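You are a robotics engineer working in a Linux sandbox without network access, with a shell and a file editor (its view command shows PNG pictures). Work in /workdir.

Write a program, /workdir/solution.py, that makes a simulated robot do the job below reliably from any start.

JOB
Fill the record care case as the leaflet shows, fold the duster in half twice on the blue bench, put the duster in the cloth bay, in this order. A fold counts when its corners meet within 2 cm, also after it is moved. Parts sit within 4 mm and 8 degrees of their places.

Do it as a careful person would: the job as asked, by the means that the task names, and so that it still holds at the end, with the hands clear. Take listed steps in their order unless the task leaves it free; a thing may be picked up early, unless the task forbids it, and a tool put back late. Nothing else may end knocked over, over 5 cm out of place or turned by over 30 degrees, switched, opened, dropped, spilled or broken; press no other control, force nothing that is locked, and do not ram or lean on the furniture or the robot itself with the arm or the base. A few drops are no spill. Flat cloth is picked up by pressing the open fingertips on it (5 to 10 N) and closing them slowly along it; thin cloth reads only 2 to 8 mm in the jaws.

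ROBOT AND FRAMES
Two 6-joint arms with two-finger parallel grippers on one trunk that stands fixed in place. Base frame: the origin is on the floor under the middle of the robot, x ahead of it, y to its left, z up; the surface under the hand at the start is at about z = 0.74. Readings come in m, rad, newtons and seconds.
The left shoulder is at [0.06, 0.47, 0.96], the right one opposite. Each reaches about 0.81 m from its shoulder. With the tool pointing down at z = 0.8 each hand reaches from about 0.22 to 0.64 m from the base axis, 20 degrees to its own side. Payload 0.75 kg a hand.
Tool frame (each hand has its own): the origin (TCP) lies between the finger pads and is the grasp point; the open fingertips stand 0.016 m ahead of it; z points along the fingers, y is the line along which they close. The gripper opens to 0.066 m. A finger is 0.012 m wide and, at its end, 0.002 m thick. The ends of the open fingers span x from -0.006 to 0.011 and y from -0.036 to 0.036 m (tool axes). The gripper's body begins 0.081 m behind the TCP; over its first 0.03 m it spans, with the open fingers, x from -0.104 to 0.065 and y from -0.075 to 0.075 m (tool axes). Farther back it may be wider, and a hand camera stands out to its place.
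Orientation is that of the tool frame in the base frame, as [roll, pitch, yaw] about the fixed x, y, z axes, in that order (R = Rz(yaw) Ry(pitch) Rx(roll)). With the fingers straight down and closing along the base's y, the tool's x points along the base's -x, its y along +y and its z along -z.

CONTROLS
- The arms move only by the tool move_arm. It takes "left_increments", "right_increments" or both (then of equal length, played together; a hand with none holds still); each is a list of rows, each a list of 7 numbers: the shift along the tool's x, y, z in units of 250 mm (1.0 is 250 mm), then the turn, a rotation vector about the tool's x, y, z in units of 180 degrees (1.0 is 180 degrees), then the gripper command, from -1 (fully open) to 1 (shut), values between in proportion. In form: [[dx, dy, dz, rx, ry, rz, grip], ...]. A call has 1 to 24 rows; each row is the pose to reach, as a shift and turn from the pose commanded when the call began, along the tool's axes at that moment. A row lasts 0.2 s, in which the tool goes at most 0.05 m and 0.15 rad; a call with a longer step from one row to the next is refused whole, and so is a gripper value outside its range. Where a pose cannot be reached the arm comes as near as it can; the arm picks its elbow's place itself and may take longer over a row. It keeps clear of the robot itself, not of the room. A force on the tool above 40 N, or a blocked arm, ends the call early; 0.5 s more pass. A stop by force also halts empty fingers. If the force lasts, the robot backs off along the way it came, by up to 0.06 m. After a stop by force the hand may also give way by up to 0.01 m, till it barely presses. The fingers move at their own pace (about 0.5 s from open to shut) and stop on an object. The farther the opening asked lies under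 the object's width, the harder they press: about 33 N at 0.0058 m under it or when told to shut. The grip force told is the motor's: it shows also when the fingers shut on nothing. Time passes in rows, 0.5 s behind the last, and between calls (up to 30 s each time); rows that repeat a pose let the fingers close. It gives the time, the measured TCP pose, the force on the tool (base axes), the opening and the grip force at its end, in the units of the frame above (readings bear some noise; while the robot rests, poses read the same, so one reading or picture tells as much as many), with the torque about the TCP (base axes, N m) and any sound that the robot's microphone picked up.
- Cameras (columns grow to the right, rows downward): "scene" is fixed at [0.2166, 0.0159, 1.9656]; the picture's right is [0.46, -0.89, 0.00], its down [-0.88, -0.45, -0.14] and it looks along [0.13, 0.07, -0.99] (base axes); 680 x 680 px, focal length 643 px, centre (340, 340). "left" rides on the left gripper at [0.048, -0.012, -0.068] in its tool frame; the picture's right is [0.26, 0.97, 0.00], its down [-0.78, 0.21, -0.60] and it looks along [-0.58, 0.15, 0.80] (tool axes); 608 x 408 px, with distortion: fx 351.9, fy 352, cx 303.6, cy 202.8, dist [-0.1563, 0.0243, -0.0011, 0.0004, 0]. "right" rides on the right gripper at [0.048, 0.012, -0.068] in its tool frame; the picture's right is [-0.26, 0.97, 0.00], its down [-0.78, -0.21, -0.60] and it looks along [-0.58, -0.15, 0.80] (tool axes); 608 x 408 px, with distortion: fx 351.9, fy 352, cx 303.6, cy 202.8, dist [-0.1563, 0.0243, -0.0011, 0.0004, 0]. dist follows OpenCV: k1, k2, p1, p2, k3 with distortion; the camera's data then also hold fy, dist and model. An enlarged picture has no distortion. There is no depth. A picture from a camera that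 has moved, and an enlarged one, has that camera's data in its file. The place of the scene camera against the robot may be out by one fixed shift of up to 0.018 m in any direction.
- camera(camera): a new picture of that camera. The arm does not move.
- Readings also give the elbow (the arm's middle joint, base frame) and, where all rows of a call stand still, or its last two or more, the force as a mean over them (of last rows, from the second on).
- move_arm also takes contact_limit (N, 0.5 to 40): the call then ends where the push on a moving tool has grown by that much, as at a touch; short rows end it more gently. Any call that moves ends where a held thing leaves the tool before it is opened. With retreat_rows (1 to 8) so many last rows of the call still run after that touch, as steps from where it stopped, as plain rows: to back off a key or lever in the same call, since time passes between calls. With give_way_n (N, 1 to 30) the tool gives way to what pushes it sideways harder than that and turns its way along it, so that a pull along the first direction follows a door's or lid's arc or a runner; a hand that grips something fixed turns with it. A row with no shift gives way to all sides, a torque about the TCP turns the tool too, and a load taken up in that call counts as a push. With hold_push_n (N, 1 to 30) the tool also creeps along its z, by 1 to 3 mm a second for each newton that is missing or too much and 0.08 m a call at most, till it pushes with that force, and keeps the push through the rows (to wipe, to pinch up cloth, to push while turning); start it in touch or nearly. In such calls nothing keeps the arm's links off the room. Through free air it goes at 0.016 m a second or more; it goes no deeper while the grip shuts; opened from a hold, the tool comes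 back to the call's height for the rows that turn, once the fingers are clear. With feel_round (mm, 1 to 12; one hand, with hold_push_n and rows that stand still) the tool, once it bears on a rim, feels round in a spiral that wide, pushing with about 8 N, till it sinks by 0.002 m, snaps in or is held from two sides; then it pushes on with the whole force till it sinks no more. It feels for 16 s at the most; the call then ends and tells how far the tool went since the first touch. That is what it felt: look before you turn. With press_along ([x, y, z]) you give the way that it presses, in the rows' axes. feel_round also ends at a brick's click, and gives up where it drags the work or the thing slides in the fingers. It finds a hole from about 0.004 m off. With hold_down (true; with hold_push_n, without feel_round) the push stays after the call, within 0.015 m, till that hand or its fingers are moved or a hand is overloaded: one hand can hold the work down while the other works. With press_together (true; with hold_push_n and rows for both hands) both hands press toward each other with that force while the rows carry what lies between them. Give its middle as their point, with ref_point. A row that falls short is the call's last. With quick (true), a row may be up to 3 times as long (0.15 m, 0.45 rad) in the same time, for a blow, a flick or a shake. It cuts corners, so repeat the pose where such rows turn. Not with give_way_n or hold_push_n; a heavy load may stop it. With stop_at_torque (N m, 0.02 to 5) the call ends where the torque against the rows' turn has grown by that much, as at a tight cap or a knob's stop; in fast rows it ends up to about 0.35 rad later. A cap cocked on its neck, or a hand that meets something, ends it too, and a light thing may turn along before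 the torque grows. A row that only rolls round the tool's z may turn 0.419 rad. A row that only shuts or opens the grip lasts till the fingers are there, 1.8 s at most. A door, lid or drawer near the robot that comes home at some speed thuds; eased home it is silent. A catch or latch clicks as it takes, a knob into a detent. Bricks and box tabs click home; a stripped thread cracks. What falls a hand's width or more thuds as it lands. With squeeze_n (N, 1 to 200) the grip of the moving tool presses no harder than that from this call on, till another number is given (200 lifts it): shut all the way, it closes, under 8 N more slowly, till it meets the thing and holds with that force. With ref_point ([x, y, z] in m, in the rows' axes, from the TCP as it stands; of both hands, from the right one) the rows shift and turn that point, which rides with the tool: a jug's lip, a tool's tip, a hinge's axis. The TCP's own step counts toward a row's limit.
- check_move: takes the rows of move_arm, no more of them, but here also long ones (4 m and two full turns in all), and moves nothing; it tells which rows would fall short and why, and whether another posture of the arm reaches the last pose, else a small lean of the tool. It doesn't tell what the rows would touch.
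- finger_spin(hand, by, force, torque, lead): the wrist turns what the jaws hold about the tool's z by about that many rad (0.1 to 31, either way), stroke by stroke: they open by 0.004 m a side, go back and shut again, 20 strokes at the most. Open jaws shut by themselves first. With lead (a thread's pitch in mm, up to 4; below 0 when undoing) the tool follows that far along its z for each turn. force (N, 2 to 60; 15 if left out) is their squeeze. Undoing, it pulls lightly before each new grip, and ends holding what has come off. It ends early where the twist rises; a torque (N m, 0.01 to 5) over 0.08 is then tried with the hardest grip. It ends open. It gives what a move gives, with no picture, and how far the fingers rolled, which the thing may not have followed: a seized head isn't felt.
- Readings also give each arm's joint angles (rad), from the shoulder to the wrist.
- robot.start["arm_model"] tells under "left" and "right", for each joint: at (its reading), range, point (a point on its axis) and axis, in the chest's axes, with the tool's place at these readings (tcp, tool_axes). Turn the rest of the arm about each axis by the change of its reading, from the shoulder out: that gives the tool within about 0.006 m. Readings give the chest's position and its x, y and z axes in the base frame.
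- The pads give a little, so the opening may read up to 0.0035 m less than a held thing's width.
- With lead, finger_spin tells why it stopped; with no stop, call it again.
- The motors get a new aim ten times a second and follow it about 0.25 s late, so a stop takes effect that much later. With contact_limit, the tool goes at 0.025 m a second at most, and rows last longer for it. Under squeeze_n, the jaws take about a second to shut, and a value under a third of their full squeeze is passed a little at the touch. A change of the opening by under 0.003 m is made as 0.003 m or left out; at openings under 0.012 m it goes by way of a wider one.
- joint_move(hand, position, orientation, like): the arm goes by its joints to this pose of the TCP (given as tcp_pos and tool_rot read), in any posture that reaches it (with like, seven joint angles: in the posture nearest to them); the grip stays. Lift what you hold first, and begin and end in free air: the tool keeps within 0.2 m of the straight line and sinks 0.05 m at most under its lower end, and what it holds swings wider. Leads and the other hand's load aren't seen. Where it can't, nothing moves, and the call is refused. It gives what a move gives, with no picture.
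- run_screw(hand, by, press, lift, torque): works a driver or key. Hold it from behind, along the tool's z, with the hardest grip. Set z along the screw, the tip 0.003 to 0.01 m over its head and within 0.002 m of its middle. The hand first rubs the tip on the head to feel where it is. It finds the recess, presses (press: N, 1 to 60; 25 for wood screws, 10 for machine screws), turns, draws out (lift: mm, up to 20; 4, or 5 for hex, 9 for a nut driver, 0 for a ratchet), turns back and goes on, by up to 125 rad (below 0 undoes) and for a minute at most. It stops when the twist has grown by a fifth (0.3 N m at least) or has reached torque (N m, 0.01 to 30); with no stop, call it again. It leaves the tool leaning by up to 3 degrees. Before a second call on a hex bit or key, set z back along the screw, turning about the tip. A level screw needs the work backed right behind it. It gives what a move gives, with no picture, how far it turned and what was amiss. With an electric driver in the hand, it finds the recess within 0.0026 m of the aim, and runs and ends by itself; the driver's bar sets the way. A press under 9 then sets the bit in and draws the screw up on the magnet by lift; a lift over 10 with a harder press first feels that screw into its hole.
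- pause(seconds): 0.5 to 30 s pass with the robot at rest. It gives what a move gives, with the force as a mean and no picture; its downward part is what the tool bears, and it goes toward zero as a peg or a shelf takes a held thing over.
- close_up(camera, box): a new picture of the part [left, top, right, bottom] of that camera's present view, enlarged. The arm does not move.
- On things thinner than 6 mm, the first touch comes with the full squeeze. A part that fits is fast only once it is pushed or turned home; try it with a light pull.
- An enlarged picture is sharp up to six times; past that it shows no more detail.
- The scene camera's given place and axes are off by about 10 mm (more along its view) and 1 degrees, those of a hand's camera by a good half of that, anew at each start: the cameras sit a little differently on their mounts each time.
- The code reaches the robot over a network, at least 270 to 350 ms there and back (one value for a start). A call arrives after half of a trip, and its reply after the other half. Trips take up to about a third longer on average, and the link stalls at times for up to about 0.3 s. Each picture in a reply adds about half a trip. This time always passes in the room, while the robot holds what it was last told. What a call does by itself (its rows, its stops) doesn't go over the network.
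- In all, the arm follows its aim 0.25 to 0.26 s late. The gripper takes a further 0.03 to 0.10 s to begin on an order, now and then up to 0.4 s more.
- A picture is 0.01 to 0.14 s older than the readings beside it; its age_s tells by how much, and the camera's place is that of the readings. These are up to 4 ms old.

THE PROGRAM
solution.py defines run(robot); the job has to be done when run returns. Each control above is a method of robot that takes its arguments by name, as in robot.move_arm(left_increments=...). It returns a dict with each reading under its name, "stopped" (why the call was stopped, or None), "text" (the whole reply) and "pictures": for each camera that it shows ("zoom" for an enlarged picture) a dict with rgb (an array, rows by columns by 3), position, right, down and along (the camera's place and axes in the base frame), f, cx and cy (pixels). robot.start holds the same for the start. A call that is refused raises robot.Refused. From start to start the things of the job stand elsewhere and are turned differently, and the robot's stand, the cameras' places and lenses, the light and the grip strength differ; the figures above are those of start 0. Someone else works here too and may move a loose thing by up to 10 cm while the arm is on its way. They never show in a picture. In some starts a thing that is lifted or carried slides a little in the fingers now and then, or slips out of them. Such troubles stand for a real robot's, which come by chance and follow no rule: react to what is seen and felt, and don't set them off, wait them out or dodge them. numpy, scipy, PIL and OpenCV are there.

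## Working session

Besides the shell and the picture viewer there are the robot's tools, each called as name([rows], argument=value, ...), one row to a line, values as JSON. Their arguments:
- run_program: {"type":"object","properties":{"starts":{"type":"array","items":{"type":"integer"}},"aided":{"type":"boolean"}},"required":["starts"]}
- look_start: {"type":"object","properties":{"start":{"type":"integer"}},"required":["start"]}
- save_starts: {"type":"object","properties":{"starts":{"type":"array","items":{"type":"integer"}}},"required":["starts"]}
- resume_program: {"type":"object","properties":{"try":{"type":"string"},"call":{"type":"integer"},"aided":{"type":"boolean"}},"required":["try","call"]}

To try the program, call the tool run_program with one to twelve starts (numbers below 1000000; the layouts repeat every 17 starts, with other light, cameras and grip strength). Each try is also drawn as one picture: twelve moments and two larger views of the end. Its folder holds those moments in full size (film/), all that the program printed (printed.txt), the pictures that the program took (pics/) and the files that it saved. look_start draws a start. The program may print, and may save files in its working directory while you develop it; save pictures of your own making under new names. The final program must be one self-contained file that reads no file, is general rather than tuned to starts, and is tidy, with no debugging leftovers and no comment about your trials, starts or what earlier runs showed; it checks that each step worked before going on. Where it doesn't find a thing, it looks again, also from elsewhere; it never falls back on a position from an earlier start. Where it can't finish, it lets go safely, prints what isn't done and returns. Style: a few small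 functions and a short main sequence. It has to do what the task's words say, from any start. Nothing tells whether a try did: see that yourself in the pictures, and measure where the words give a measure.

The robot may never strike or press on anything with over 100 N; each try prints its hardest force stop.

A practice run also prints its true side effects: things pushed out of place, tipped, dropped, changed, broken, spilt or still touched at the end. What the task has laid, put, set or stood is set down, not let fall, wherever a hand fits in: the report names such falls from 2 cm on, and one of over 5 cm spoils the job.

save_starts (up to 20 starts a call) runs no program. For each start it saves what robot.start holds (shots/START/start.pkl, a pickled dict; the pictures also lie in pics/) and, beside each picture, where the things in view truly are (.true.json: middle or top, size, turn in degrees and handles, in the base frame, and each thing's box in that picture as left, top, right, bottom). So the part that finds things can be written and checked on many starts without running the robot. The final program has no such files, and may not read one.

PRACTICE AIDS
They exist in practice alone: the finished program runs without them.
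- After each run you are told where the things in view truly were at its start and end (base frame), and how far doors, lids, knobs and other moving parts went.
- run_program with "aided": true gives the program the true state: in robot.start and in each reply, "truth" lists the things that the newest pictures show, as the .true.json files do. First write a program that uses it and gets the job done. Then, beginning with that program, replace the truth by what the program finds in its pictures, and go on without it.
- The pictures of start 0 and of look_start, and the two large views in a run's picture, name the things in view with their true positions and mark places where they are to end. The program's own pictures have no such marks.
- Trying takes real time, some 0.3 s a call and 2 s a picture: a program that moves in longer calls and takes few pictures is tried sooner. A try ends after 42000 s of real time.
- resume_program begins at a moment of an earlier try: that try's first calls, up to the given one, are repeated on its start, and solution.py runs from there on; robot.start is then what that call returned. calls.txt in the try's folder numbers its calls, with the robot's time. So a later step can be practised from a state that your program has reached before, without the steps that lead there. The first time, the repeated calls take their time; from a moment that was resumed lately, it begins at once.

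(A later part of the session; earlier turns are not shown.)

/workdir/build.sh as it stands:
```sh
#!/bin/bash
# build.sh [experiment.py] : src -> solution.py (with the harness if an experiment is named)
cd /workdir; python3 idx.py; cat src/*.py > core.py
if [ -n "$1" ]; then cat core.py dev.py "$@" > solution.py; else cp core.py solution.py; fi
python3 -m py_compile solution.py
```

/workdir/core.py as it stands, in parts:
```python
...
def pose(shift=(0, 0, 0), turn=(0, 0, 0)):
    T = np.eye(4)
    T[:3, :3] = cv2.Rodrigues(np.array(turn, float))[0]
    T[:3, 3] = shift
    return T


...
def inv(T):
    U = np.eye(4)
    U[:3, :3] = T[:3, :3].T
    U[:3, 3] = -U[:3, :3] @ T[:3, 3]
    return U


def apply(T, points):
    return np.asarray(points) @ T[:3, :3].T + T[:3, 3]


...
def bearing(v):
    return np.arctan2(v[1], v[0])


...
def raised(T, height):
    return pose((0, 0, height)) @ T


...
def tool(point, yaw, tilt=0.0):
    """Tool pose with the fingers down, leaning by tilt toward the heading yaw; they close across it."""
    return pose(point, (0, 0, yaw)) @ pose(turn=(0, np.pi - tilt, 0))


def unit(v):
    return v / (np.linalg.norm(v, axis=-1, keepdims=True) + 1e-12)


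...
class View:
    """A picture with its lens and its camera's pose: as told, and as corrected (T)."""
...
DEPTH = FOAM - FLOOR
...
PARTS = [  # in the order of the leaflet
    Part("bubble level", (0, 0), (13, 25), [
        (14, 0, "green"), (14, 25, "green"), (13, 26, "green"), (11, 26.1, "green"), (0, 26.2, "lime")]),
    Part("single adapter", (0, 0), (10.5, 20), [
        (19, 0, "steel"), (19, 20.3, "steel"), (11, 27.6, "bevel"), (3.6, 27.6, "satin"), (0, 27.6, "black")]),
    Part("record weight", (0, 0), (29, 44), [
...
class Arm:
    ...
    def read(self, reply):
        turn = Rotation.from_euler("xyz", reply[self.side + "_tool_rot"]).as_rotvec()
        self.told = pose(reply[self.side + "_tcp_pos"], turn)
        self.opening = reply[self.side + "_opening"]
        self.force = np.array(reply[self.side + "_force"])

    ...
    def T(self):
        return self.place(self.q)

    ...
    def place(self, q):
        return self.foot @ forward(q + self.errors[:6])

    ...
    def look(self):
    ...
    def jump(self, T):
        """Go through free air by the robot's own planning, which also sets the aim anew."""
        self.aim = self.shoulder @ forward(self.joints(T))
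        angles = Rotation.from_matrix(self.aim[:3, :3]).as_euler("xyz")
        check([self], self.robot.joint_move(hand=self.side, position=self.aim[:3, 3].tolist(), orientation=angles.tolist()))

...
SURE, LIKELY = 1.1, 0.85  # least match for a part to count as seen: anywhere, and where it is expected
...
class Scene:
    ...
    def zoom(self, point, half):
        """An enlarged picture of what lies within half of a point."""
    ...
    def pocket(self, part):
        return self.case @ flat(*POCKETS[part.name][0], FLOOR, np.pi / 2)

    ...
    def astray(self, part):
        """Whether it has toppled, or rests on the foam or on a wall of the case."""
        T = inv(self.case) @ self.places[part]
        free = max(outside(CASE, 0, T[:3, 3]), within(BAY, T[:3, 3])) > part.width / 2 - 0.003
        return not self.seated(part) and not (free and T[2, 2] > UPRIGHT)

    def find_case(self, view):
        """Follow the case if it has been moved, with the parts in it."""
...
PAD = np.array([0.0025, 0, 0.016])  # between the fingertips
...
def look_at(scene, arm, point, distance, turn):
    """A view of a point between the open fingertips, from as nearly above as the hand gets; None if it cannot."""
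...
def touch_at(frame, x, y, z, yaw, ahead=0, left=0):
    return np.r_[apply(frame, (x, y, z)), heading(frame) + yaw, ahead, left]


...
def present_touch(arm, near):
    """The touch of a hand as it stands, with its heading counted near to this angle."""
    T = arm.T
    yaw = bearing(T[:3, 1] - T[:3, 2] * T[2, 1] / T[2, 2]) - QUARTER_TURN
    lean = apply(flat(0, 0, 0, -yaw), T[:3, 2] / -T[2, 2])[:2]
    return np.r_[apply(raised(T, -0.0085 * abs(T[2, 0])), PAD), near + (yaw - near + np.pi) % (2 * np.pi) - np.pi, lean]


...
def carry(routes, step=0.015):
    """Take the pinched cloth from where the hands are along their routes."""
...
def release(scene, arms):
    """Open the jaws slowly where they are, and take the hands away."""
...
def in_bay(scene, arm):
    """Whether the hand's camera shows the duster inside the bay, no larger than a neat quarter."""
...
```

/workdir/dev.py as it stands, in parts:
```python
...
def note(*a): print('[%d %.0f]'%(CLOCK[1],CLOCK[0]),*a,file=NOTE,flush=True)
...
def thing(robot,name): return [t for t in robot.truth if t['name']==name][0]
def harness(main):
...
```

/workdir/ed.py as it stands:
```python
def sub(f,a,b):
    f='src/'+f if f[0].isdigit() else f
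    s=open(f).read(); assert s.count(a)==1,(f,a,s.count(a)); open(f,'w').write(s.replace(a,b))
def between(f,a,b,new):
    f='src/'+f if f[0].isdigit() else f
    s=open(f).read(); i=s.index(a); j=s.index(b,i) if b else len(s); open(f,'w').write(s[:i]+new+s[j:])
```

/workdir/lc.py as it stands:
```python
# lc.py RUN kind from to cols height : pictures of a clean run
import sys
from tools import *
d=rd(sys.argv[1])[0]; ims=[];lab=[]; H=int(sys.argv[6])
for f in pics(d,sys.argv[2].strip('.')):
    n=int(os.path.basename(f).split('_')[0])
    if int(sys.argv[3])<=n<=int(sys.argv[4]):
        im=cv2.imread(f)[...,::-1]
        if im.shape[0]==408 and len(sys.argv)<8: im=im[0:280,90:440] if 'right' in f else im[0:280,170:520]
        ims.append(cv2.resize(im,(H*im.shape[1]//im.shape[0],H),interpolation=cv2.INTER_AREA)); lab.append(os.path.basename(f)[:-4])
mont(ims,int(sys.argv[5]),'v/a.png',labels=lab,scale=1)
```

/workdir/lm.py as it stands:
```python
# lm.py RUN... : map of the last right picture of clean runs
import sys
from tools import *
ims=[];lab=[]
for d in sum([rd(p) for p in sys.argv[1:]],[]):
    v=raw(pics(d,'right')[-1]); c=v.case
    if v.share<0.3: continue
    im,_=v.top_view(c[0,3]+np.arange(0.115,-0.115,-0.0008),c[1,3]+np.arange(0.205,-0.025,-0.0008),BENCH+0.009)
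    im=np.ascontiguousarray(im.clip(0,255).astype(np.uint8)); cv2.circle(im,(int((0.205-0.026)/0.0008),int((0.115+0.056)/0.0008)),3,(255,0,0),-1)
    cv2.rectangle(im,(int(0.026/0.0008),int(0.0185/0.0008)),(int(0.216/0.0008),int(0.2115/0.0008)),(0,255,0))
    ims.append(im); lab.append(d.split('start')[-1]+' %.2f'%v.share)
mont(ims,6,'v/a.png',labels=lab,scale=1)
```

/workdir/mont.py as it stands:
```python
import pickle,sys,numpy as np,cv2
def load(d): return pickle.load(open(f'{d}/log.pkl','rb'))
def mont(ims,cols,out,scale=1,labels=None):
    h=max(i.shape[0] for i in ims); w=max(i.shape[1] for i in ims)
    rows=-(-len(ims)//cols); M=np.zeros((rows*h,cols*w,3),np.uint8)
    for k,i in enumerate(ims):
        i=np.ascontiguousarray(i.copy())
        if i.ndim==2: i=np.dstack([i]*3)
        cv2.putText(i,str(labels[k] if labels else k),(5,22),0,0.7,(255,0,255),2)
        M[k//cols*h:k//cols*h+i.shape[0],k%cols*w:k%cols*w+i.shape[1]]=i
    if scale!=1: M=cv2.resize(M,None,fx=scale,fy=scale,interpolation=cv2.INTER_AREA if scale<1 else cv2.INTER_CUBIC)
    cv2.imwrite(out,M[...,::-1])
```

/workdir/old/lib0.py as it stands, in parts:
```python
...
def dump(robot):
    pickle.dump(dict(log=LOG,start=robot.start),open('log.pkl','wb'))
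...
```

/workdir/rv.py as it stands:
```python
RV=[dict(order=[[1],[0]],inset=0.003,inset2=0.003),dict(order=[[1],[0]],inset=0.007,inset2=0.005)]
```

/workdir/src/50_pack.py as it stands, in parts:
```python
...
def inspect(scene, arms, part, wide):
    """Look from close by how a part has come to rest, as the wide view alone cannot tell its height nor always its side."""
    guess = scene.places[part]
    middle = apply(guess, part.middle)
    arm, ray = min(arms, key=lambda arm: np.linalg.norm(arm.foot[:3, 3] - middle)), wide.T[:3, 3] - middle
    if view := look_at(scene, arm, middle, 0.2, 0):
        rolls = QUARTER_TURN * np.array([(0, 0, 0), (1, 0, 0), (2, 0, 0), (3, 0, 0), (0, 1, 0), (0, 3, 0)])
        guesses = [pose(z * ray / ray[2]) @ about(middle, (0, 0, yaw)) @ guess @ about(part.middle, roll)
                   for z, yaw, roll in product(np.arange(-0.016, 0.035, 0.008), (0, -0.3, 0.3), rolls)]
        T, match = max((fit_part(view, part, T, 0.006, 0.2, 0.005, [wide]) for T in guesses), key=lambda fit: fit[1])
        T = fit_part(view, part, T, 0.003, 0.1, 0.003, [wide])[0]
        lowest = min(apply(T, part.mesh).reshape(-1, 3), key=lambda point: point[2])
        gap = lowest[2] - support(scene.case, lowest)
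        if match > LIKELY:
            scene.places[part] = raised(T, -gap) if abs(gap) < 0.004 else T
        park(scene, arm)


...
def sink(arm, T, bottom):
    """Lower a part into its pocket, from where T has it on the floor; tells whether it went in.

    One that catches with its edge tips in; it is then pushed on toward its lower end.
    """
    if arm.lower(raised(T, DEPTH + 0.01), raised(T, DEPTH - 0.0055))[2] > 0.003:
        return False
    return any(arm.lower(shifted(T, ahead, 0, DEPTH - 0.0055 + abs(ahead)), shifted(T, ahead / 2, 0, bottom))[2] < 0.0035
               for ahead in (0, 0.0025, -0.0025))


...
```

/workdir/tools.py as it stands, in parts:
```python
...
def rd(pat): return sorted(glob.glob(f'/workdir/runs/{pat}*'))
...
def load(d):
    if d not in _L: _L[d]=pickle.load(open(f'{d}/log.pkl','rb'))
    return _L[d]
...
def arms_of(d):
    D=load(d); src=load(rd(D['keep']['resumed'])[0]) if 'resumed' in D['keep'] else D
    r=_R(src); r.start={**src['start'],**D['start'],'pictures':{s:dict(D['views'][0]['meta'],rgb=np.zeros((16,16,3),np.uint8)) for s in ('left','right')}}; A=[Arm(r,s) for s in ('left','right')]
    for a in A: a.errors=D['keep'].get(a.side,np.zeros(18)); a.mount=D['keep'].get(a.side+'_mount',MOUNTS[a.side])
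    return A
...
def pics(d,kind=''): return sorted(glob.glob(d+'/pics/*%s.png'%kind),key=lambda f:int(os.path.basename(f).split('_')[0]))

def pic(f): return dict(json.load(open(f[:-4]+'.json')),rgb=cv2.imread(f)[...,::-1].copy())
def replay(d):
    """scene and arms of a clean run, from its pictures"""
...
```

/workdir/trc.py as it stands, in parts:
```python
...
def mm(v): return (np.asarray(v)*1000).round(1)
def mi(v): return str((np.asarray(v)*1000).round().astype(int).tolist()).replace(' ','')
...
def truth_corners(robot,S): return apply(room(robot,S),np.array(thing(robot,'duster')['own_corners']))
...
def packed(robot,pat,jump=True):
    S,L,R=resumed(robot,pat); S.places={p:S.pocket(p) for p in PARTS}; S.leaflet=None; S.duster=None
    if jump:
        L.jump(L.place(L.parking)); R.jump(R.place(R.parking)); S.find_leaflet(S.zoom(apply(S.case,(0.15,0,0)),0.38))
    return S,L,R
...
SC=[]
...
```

```bash
cd /workdir && python3 - <<'E'
from ed import *
sub('src/50_pack.py',"raised(T, DEPTH - 0.0055))[2] > 0.003:","raised(T, DEPTH - 0.0055))[2] > 0.002:")
sub('src/50_pack.py',"        if match > LIKELY:\n            scene.places[part] = raised(T, -gap)","        if match > LIKELY and (scene.astray(part) or T[2, 2] < 0.9):\n            scene.places[part] = raised(T, -gap)")
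E
for s in 177_start220 177_start223 177_start225 177_start226 177_start229 204_start231 204_start236 204_start238 204_start239 204_start241; do d=runs/$s; echo $s end $(tail -1 $d/calls.txt | cut -d' ' -f2) $(ls $d/film | tail -3); done; grep -l SPOT runs/*/notes.txt | wc -l; grep SPOT runs/179_start2045/notes.txt runs/179_start2047/notes.txt | cut -d: -f2
```

```text
177_start220 end 1189.6 09_1008s.png 10_1068s.png 11_1190s.png
177_start223 end 1080.8 09_905s.png 10_963s.png 11_1081s.png
177_start225 end 1081.3 09_897s.png 10_977s.png 11_1081s.png
177_start226 end 1050.5 09_855s.png 10_944s.png 11_1051s.png
177_start229 end 1003.3 09_815s.png 10_894s.png 11_1003s.png
204_start231 end 968.0 09_795s.png 10_865s.png 11_968s.png
204_start236 end 1003.5 09_819s.png 10_895s.png 11_1004s.png
204_start238 end 1067.7 09_876s.png 10_962s.png 11_1068s.png
204_start239 end 969.9 09_787s.png 10_869s.png 11_970s.png
204_start241 end 1247.0 09_1023s.png 10_1129s.png 11_1247s.png
8
[420 1030] SPOT pinched 2.3 [9,258,17] K [-124,373,2] ang 139 len 176 spread 4
[422 1033] SPOT 0 2.6 [42,217,52] K [-57,348,2] ang 127 len 171 spread 4
[424 1037] SPOT 8 2.6 [64,170,52] K [7,326,2] ang 110 len 173 spread 4
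[426 1040] SPOT 16 2.6 [45,126,44] K [59,294,2] ang 85 len 174 spread 4
[428 1043] SPOT 24 2.6 [1,86,27] K [93,224,2] ang 56 len 169 spread 2
[430 1046] SPOT 32 2.6 [-49,35,16] K [67,172,8] ang 50 len 181 spread 4
[432 1048] SPOT 40 2.6 [-56,28,14] K [63,164,8] ang 49 len 181 spread 4
[477 1169] SPOT pinched 2.6 [14,441,9] K [-122,558,2] ang 139 len 179 spread 4
[479 1173] SPOT 0 2.6 [22,363,19] K [-52,529,2] ang 114 len 182 spread 3
[481 1176] SPOT 8 2.6 [32,287,35] K [-13,458,2] ang 105 len 179 spread 4
[483 1178] SPOT 16 2.6 [43,214,48] K [7,381,2] ang 102 len 177 spread 4
[485 1182] SPOT 24 2.6 [63,166,47] K [43,335,2] ang 97 len 176 spread 3
[487 1184] SPOT 32 2.6 [40,122,36] K [83,288,2] ang 76 len 175 spread 4
[489 1188] SPOT 40 2.6 [-6,81,21] K [94,215,7] ang 54 len 168 spread 11
[491 1190] SPOT 48 2.6 [-55,27,13] K [74,154,8] ang 44 len 182 spread 4
[493 1192] SPOT 56 2.6 [-55,26,13] K [74,154,8] ang 45 len 182 spread 4
```

save_starts(starts=[236,241,238,230])

```text
shots/236: start.pkl, pics/000_scene.true.json, pics/000_right.true.json, pics/000_left.true.json
shots/241: start.pkl, pics/000_scene.true.json, pics/000_right.true.json, pics/000_left.true.json
shots/238: start.pkl, pics/000_scene.true.json, pics/000_right.true.json, pics/000_left.true.json
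shots/230: start.pkl, pics/000_scene.true.json, pics/000_right.true.json, pics/000_left.true.json
```

```bash
cd /workdir && cat > mklog.py <<'E'
import sys
from tools import *
for p in sys.argv[1:]:
    d=rd(p)[0]; S,A=replay(d); keep={'case':S.case}
    for a in A: keep[a.side]=a.errors; keep[a.side+'_bench']=a.bench; keep[a.side+'_mount']=a.mount
    v=View(pic(pics(d,'zoom')[-2])); v.T=S.whole.T; S.places={p:S.pocket(p) for p in PARTS}; S.find_case(v); keep['case']=S.case
    meta={k:x for k,x in pic(pics(d,'scene')[1]).items() if k!='rgb'}
    pickle.dump(dict(log=[],keep=keep,start={k:x for k,x in S.robot.start.items() if k!='pictures'},views=[dict(n=0,T=S.whole.T,meta=meta)]),open(d+'/log.pkl','wb')); print(d,S.case[:3,3])
E
python3 mklog.py 204_start236 204_start241 204_start238
cat > e91.py <<'E'

def spot(S,label,arm,L=None):
    v=S.zoom(apply(S.case,(0.02,0.17,0)),0.2); K=apply(inv(S.case),truth_corners(S.robot,S)); t=apply(inv(S.case),present_touch(arm,0)[:3])
    if L: L.look()
    note('SPOT',label,mm(arm.opening).item(),mi(t),'K',mi(K.mean(0)),'ang',round(np.degrees(bearing(K.mean(0)-t))),'len',round(1000*np.linalg.norm(K.mean(0)-t)),'spread',round(1000*np.linalg.norm(K[:,None]-K,axis=-1).max()),'top',thing(S.robot,'duster')['top_z'])
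def main(robot):
    global play
    S,L,R=packed(robot,{9:'204_start236',12:'204_start241',10:'204_start238'}[int(robot.start['clock']//100)],False); SC.append(S); R.grip=0
    L.jump(L.place(L.parking))
    if SIDE_LOOK:
        p=apply(S.case,(-0.03,0.2,0.02)); T=tool((0,0,0),-2.2,0.5); m=L.mount[:3,3]
        for yaw,tilt in ((0.3,-0.3),):
            T=tool((0,0,0),yaw,tilt); T=pose(p-apply(T,m+0.3*unit(PAD-m+(-0.02,0,0))))@T
        look_at(S,L,apply(S.case,(-0.02,0.26,0.0)),0.36,0)
    _play=play; spot(S,'pinched',R,SIDE_LOOK and L)
    def play(aims):
        rows=aims[R]
        for k in range(0,len(rows),EVERY): _play({R:rows[k:k+EVERY]}); spot(S,k,R,SIDE_LOOK and L)
    try: carry({R:[touch_at(S.case,*t) for t in ROUTE]},0.01)
    finally: play=_play
    R.look(); release(S,[R]); in_bay(S,R); print(open('notes.txt').read().count('SPOT'),[l[l.index('K ['):] for l in open('notes.txt') if 'SPOT' in l][-1])
run=harness(main)
E
echo "SIDE_LOOK=True; EVERY=6; ROUTE=INTO_BAY" > rv.py; ./build.sh tr.py trc.py rv.py e91.py
```

```text
/workdir/runs/204_start236 [ 0.4069 -0.1677  0.74  ]
/workdir/runs/204_start241 [ 0.4002 -0.1765  0.74  ]
/workdir/runs/204_start238 [ 0.3984 -0.1647  0.74  ]
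```

resume_program(try="204_start236", call=382, aided=true)

```text
start 236: the program ran to its end; ended at 1011 s after 43 calls; force stops 0; side effects: none; picture: runs/207_start236/film.png
truly, at the start (base frame, m): wash bottle middle [0.535, -0.074, 0.788], turned -87.0 degrees; stylus fluid bottle middle [0.601, -0.242, 0.771], turned -55.0 degrees; stylus brush middle [0.53, -0.347, 0.761], turned -104.0 degrees; record weight middle [0.599, -0.072, 0.762], turned -87.0 degrees; single adapter middle [0.55, -0.168, 0.754], turned -98.0 degrees; bubble level middle [0.639, -0.189, 0.753], turned -92.0 degrees; record brush middle [0.595, 0.032, 0.755], turned -62.0 degrees; spare stylus pod middle [0.613, -0.309, 0.756], turned -64.0 degrees; duster middle [0.47, 0.271, 0.742], its own corners [[0.301, 0.39, 0.741], [0.341, 0.115, 0.741], [0.637, 0.146, 0.741], [0.594, 0.438, 0.741]], 98% lying open; blue bench top [0.625, 0.1, 0.74], turned -90.0 degrees; cloth bay top [0.4, -0.071, 0.746], turned -90.0 degrees; record care case middle [0.4, -0.155, 0.755], turned -90.0 degrees
truly, at the end (base frame, m): wash bottle middle [0.468, -0.201, 0.794], turned -101.0 degrees; stylus fluid bottle middle [0.468, -0.256, 0.777], turned -85.0 degrees; stylus brush middle [0.467, -0.308, 0.767], turned 2.0 degrees; record weight middle [0.401, -0.204, 0.768], turned -54.0 degrees; single adapter middle [0.401, -0.264, 0.76], turned -23.0 degrees; bubble level middle [0.401, -0.312, 0.759], turned 132.0 degrees; record brush middle [0.335, -0.224, 0.761], turned -90.0 degrees; spare stylus pod middle [0.335, -0.309, 0.762], turned 0.0 degrees; duster middle [0.385, -0.047, 0.752], its own corners [[0.427, 0.026, 0.776], [0.427, 0.024, 0.78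], [0.427, 0.025, 0.78], [0.426, 0.026, 0.778]], 24% lying open; blue bench top [0.625, 0.1, 0.74], turned -90.0 degrees; cloth bay top [0.4, -0.07, 0.746], turned -90.0 degrees; record care case middle [0.4, -0.154, 0.755], turned -90.0 degrees; leaflet middle [0.819, -0.002, 0.873], turned -102.0 degrees
<run_path>.Unfinished: an arm is held up
```

```bash
cd /workdir; grep -E "SPOT|REPLY|cpu" runs/207_start236/notes.txt | cut -c1-200; ls -l --time-style=full-iso runs/207_start236/pics/*.png | awk '{print $7,$9}' | sed -n '1p;5p;$p'; python3 lc.py 207_start236 . 3 30 6 300 full
```

```text
[8 965] SPOT pinched 2.2 [14,255,10] K [-125,369,2] ang 141 len 180 spread 4 top 0.762
[11 968] SPOT 0 2.2 [34,230,45] K [-88,351,2] ang 135 len 177 spread 4 top 0.793
[14 972] SPOT 6 2.2 [55,196,55] K [-47,332,2] ang 127 len 178 spread 4 top 0.803
[17 975] SPOT 12 2.2 [61,161,52] K [-5,323,2] ang 112 len 182 spread 4 top 0.801
[20 978] SPOT 18 2.0 [48,129,43] K [25,303,2] ang 97 len 181 spread 4 top 0.793
[23 981] SPOT 24 2.0 [14,99,31] K [49,270,2] ang 78 len 177 spread 3 top 0.786
[26 984] SPOT 30 2.0 [-23,61,23] K [44,223,8] ang 68 len 176 spread 8 top 0.788
[29 987] SPOT 36 2.0 [-55,28,16] K [27,179,39] ang 62 len 173 spread 5 top 0.78
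[32 990] SPOT 42 2.0 [-55,27,17] K [27,179,38] ang 62 len 174 spread 4 top 0.78
[41 1008] REPLY move_arm right hand out of reach, approached as far as the arm can: row 4 (row 4: the arm would meet the other arm; short by 0.034 m and 0.052 rad)
[42 1009] REPLY move_arm right hand out of reach, approached as far as the arm can: row 2 (row 2: the arm would meet the other arm; short by 0.025 m and 0.035 rad)
[43 1010] REPLY move_arm right hand out of reach, approached as far as the arm can: row 2 (row 2: the arm would meet the other arm; short by 0.023 m and 0.017 rad)
    R.look(); release(S,[R]); in_bay(S,R); print(open('notes.txt').read().count('SPOT'),[l[l.index('K ['):] for l in open('notes.txt') if 'SPOT' in l][-1])
[43 1010] cpu 0.7990458380000001
00:00:00.000000000 runs/207_start236/pics/435_left.png
00:00:00.000000000 runs/207_start236/pics/442_left.png
00:00:00.000000000 runs/207_start236/pics/475_zoom.pngTraceback (most recent call last):
  File "/workdir/lc.py", line 11, in <module>
    mont(ims,int(sys.argv[5]),'v/a.png',labels=lab,scale=1)
    ~~~~^^^^^^^^^^^^^^^^^^^^^^^^^^^^^^^^^^^^^^^^^^^^^^^^^^^
  File "/workdir/mont.py", line 4, in mont
    h=max(i.shape[0] for i in ims); w=max(i.shape[1] for i in ims)
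ValueError: max() iterable argument is empty
```

View /workdir/v/a.png

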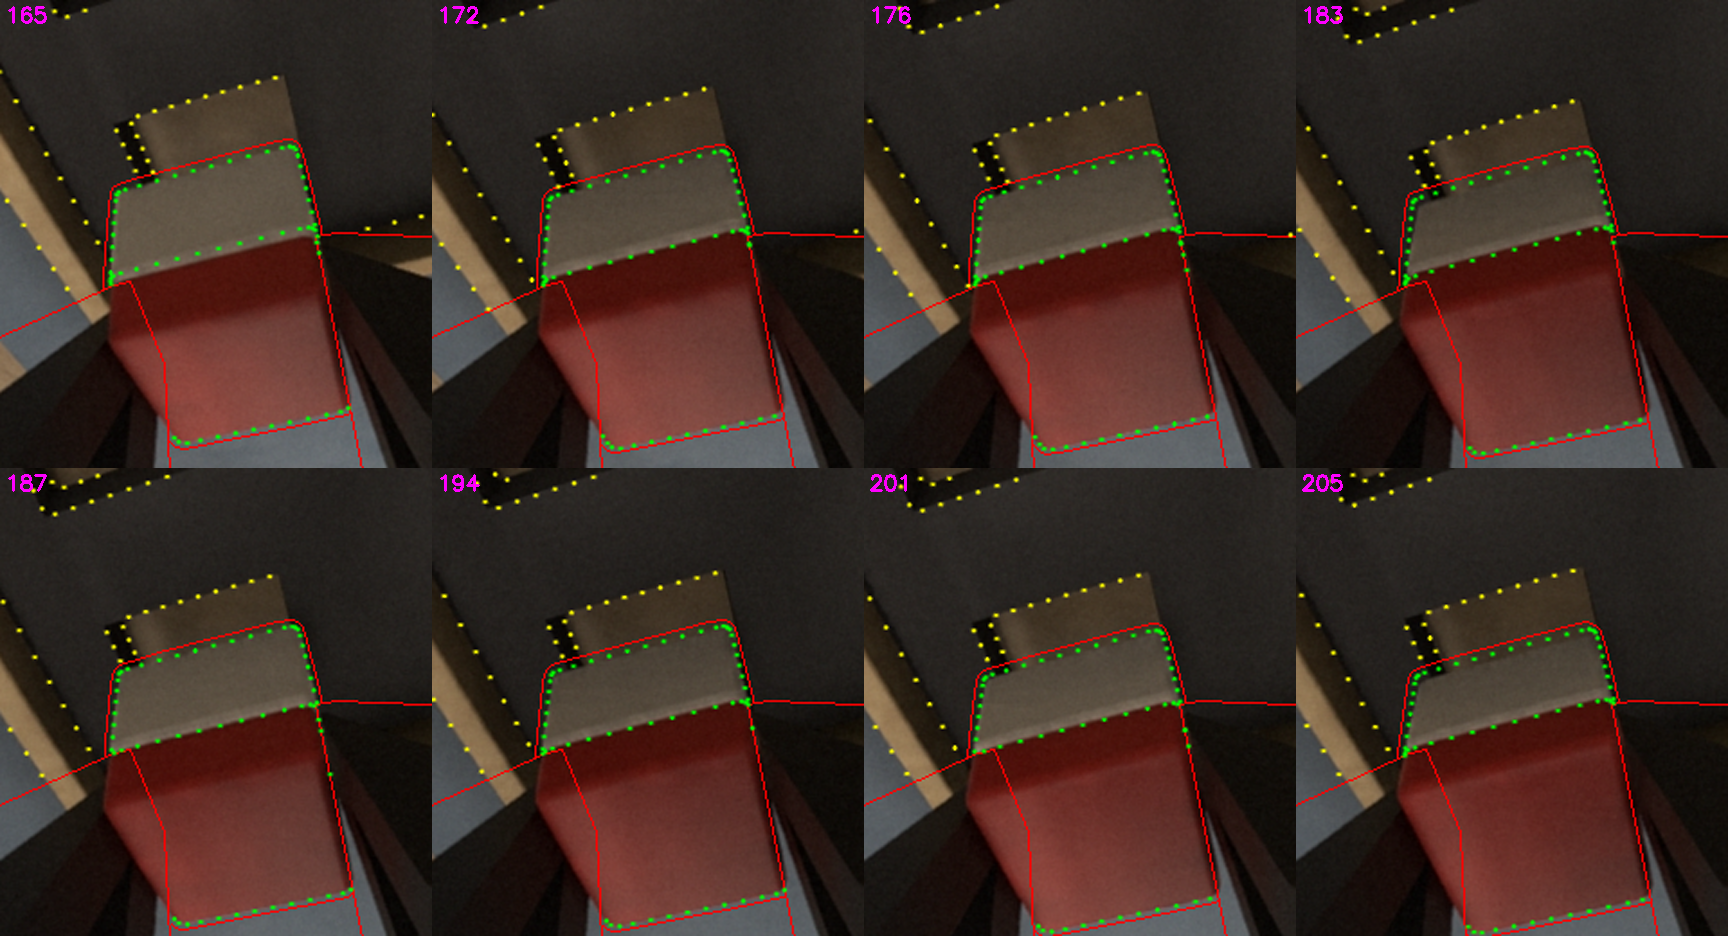

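```bash
cd /workdir && cat > ld.py <<'E'
import sys
from tools import *
d=rd(sys.argv[1])[-1]; ims=[];lab=[]
for f in pics(d,'left')[2:10]:
    im=cv2.imread(f)[...,::-1][0:300,100:500]; ims.append(cv2.resize(im,(440,330),interpolation=cv2.INTER_CUBIC)); lab.append(os.path.basename(f)[:-4])
for f in pics(d,'zoom')[2:6]:
    im=cv2.imread(f)[...,::-1]; ims.append(cv2.resize(im,(440,440),interpolation=cv2.INTER_AREA)[30:360]); lab.append(os.path.basename(f)[:-4])
mont(ims,4,'v/a.png',labels=lab,scale=1)
E
python3 ld.py 207
```

```text
(no output)
```

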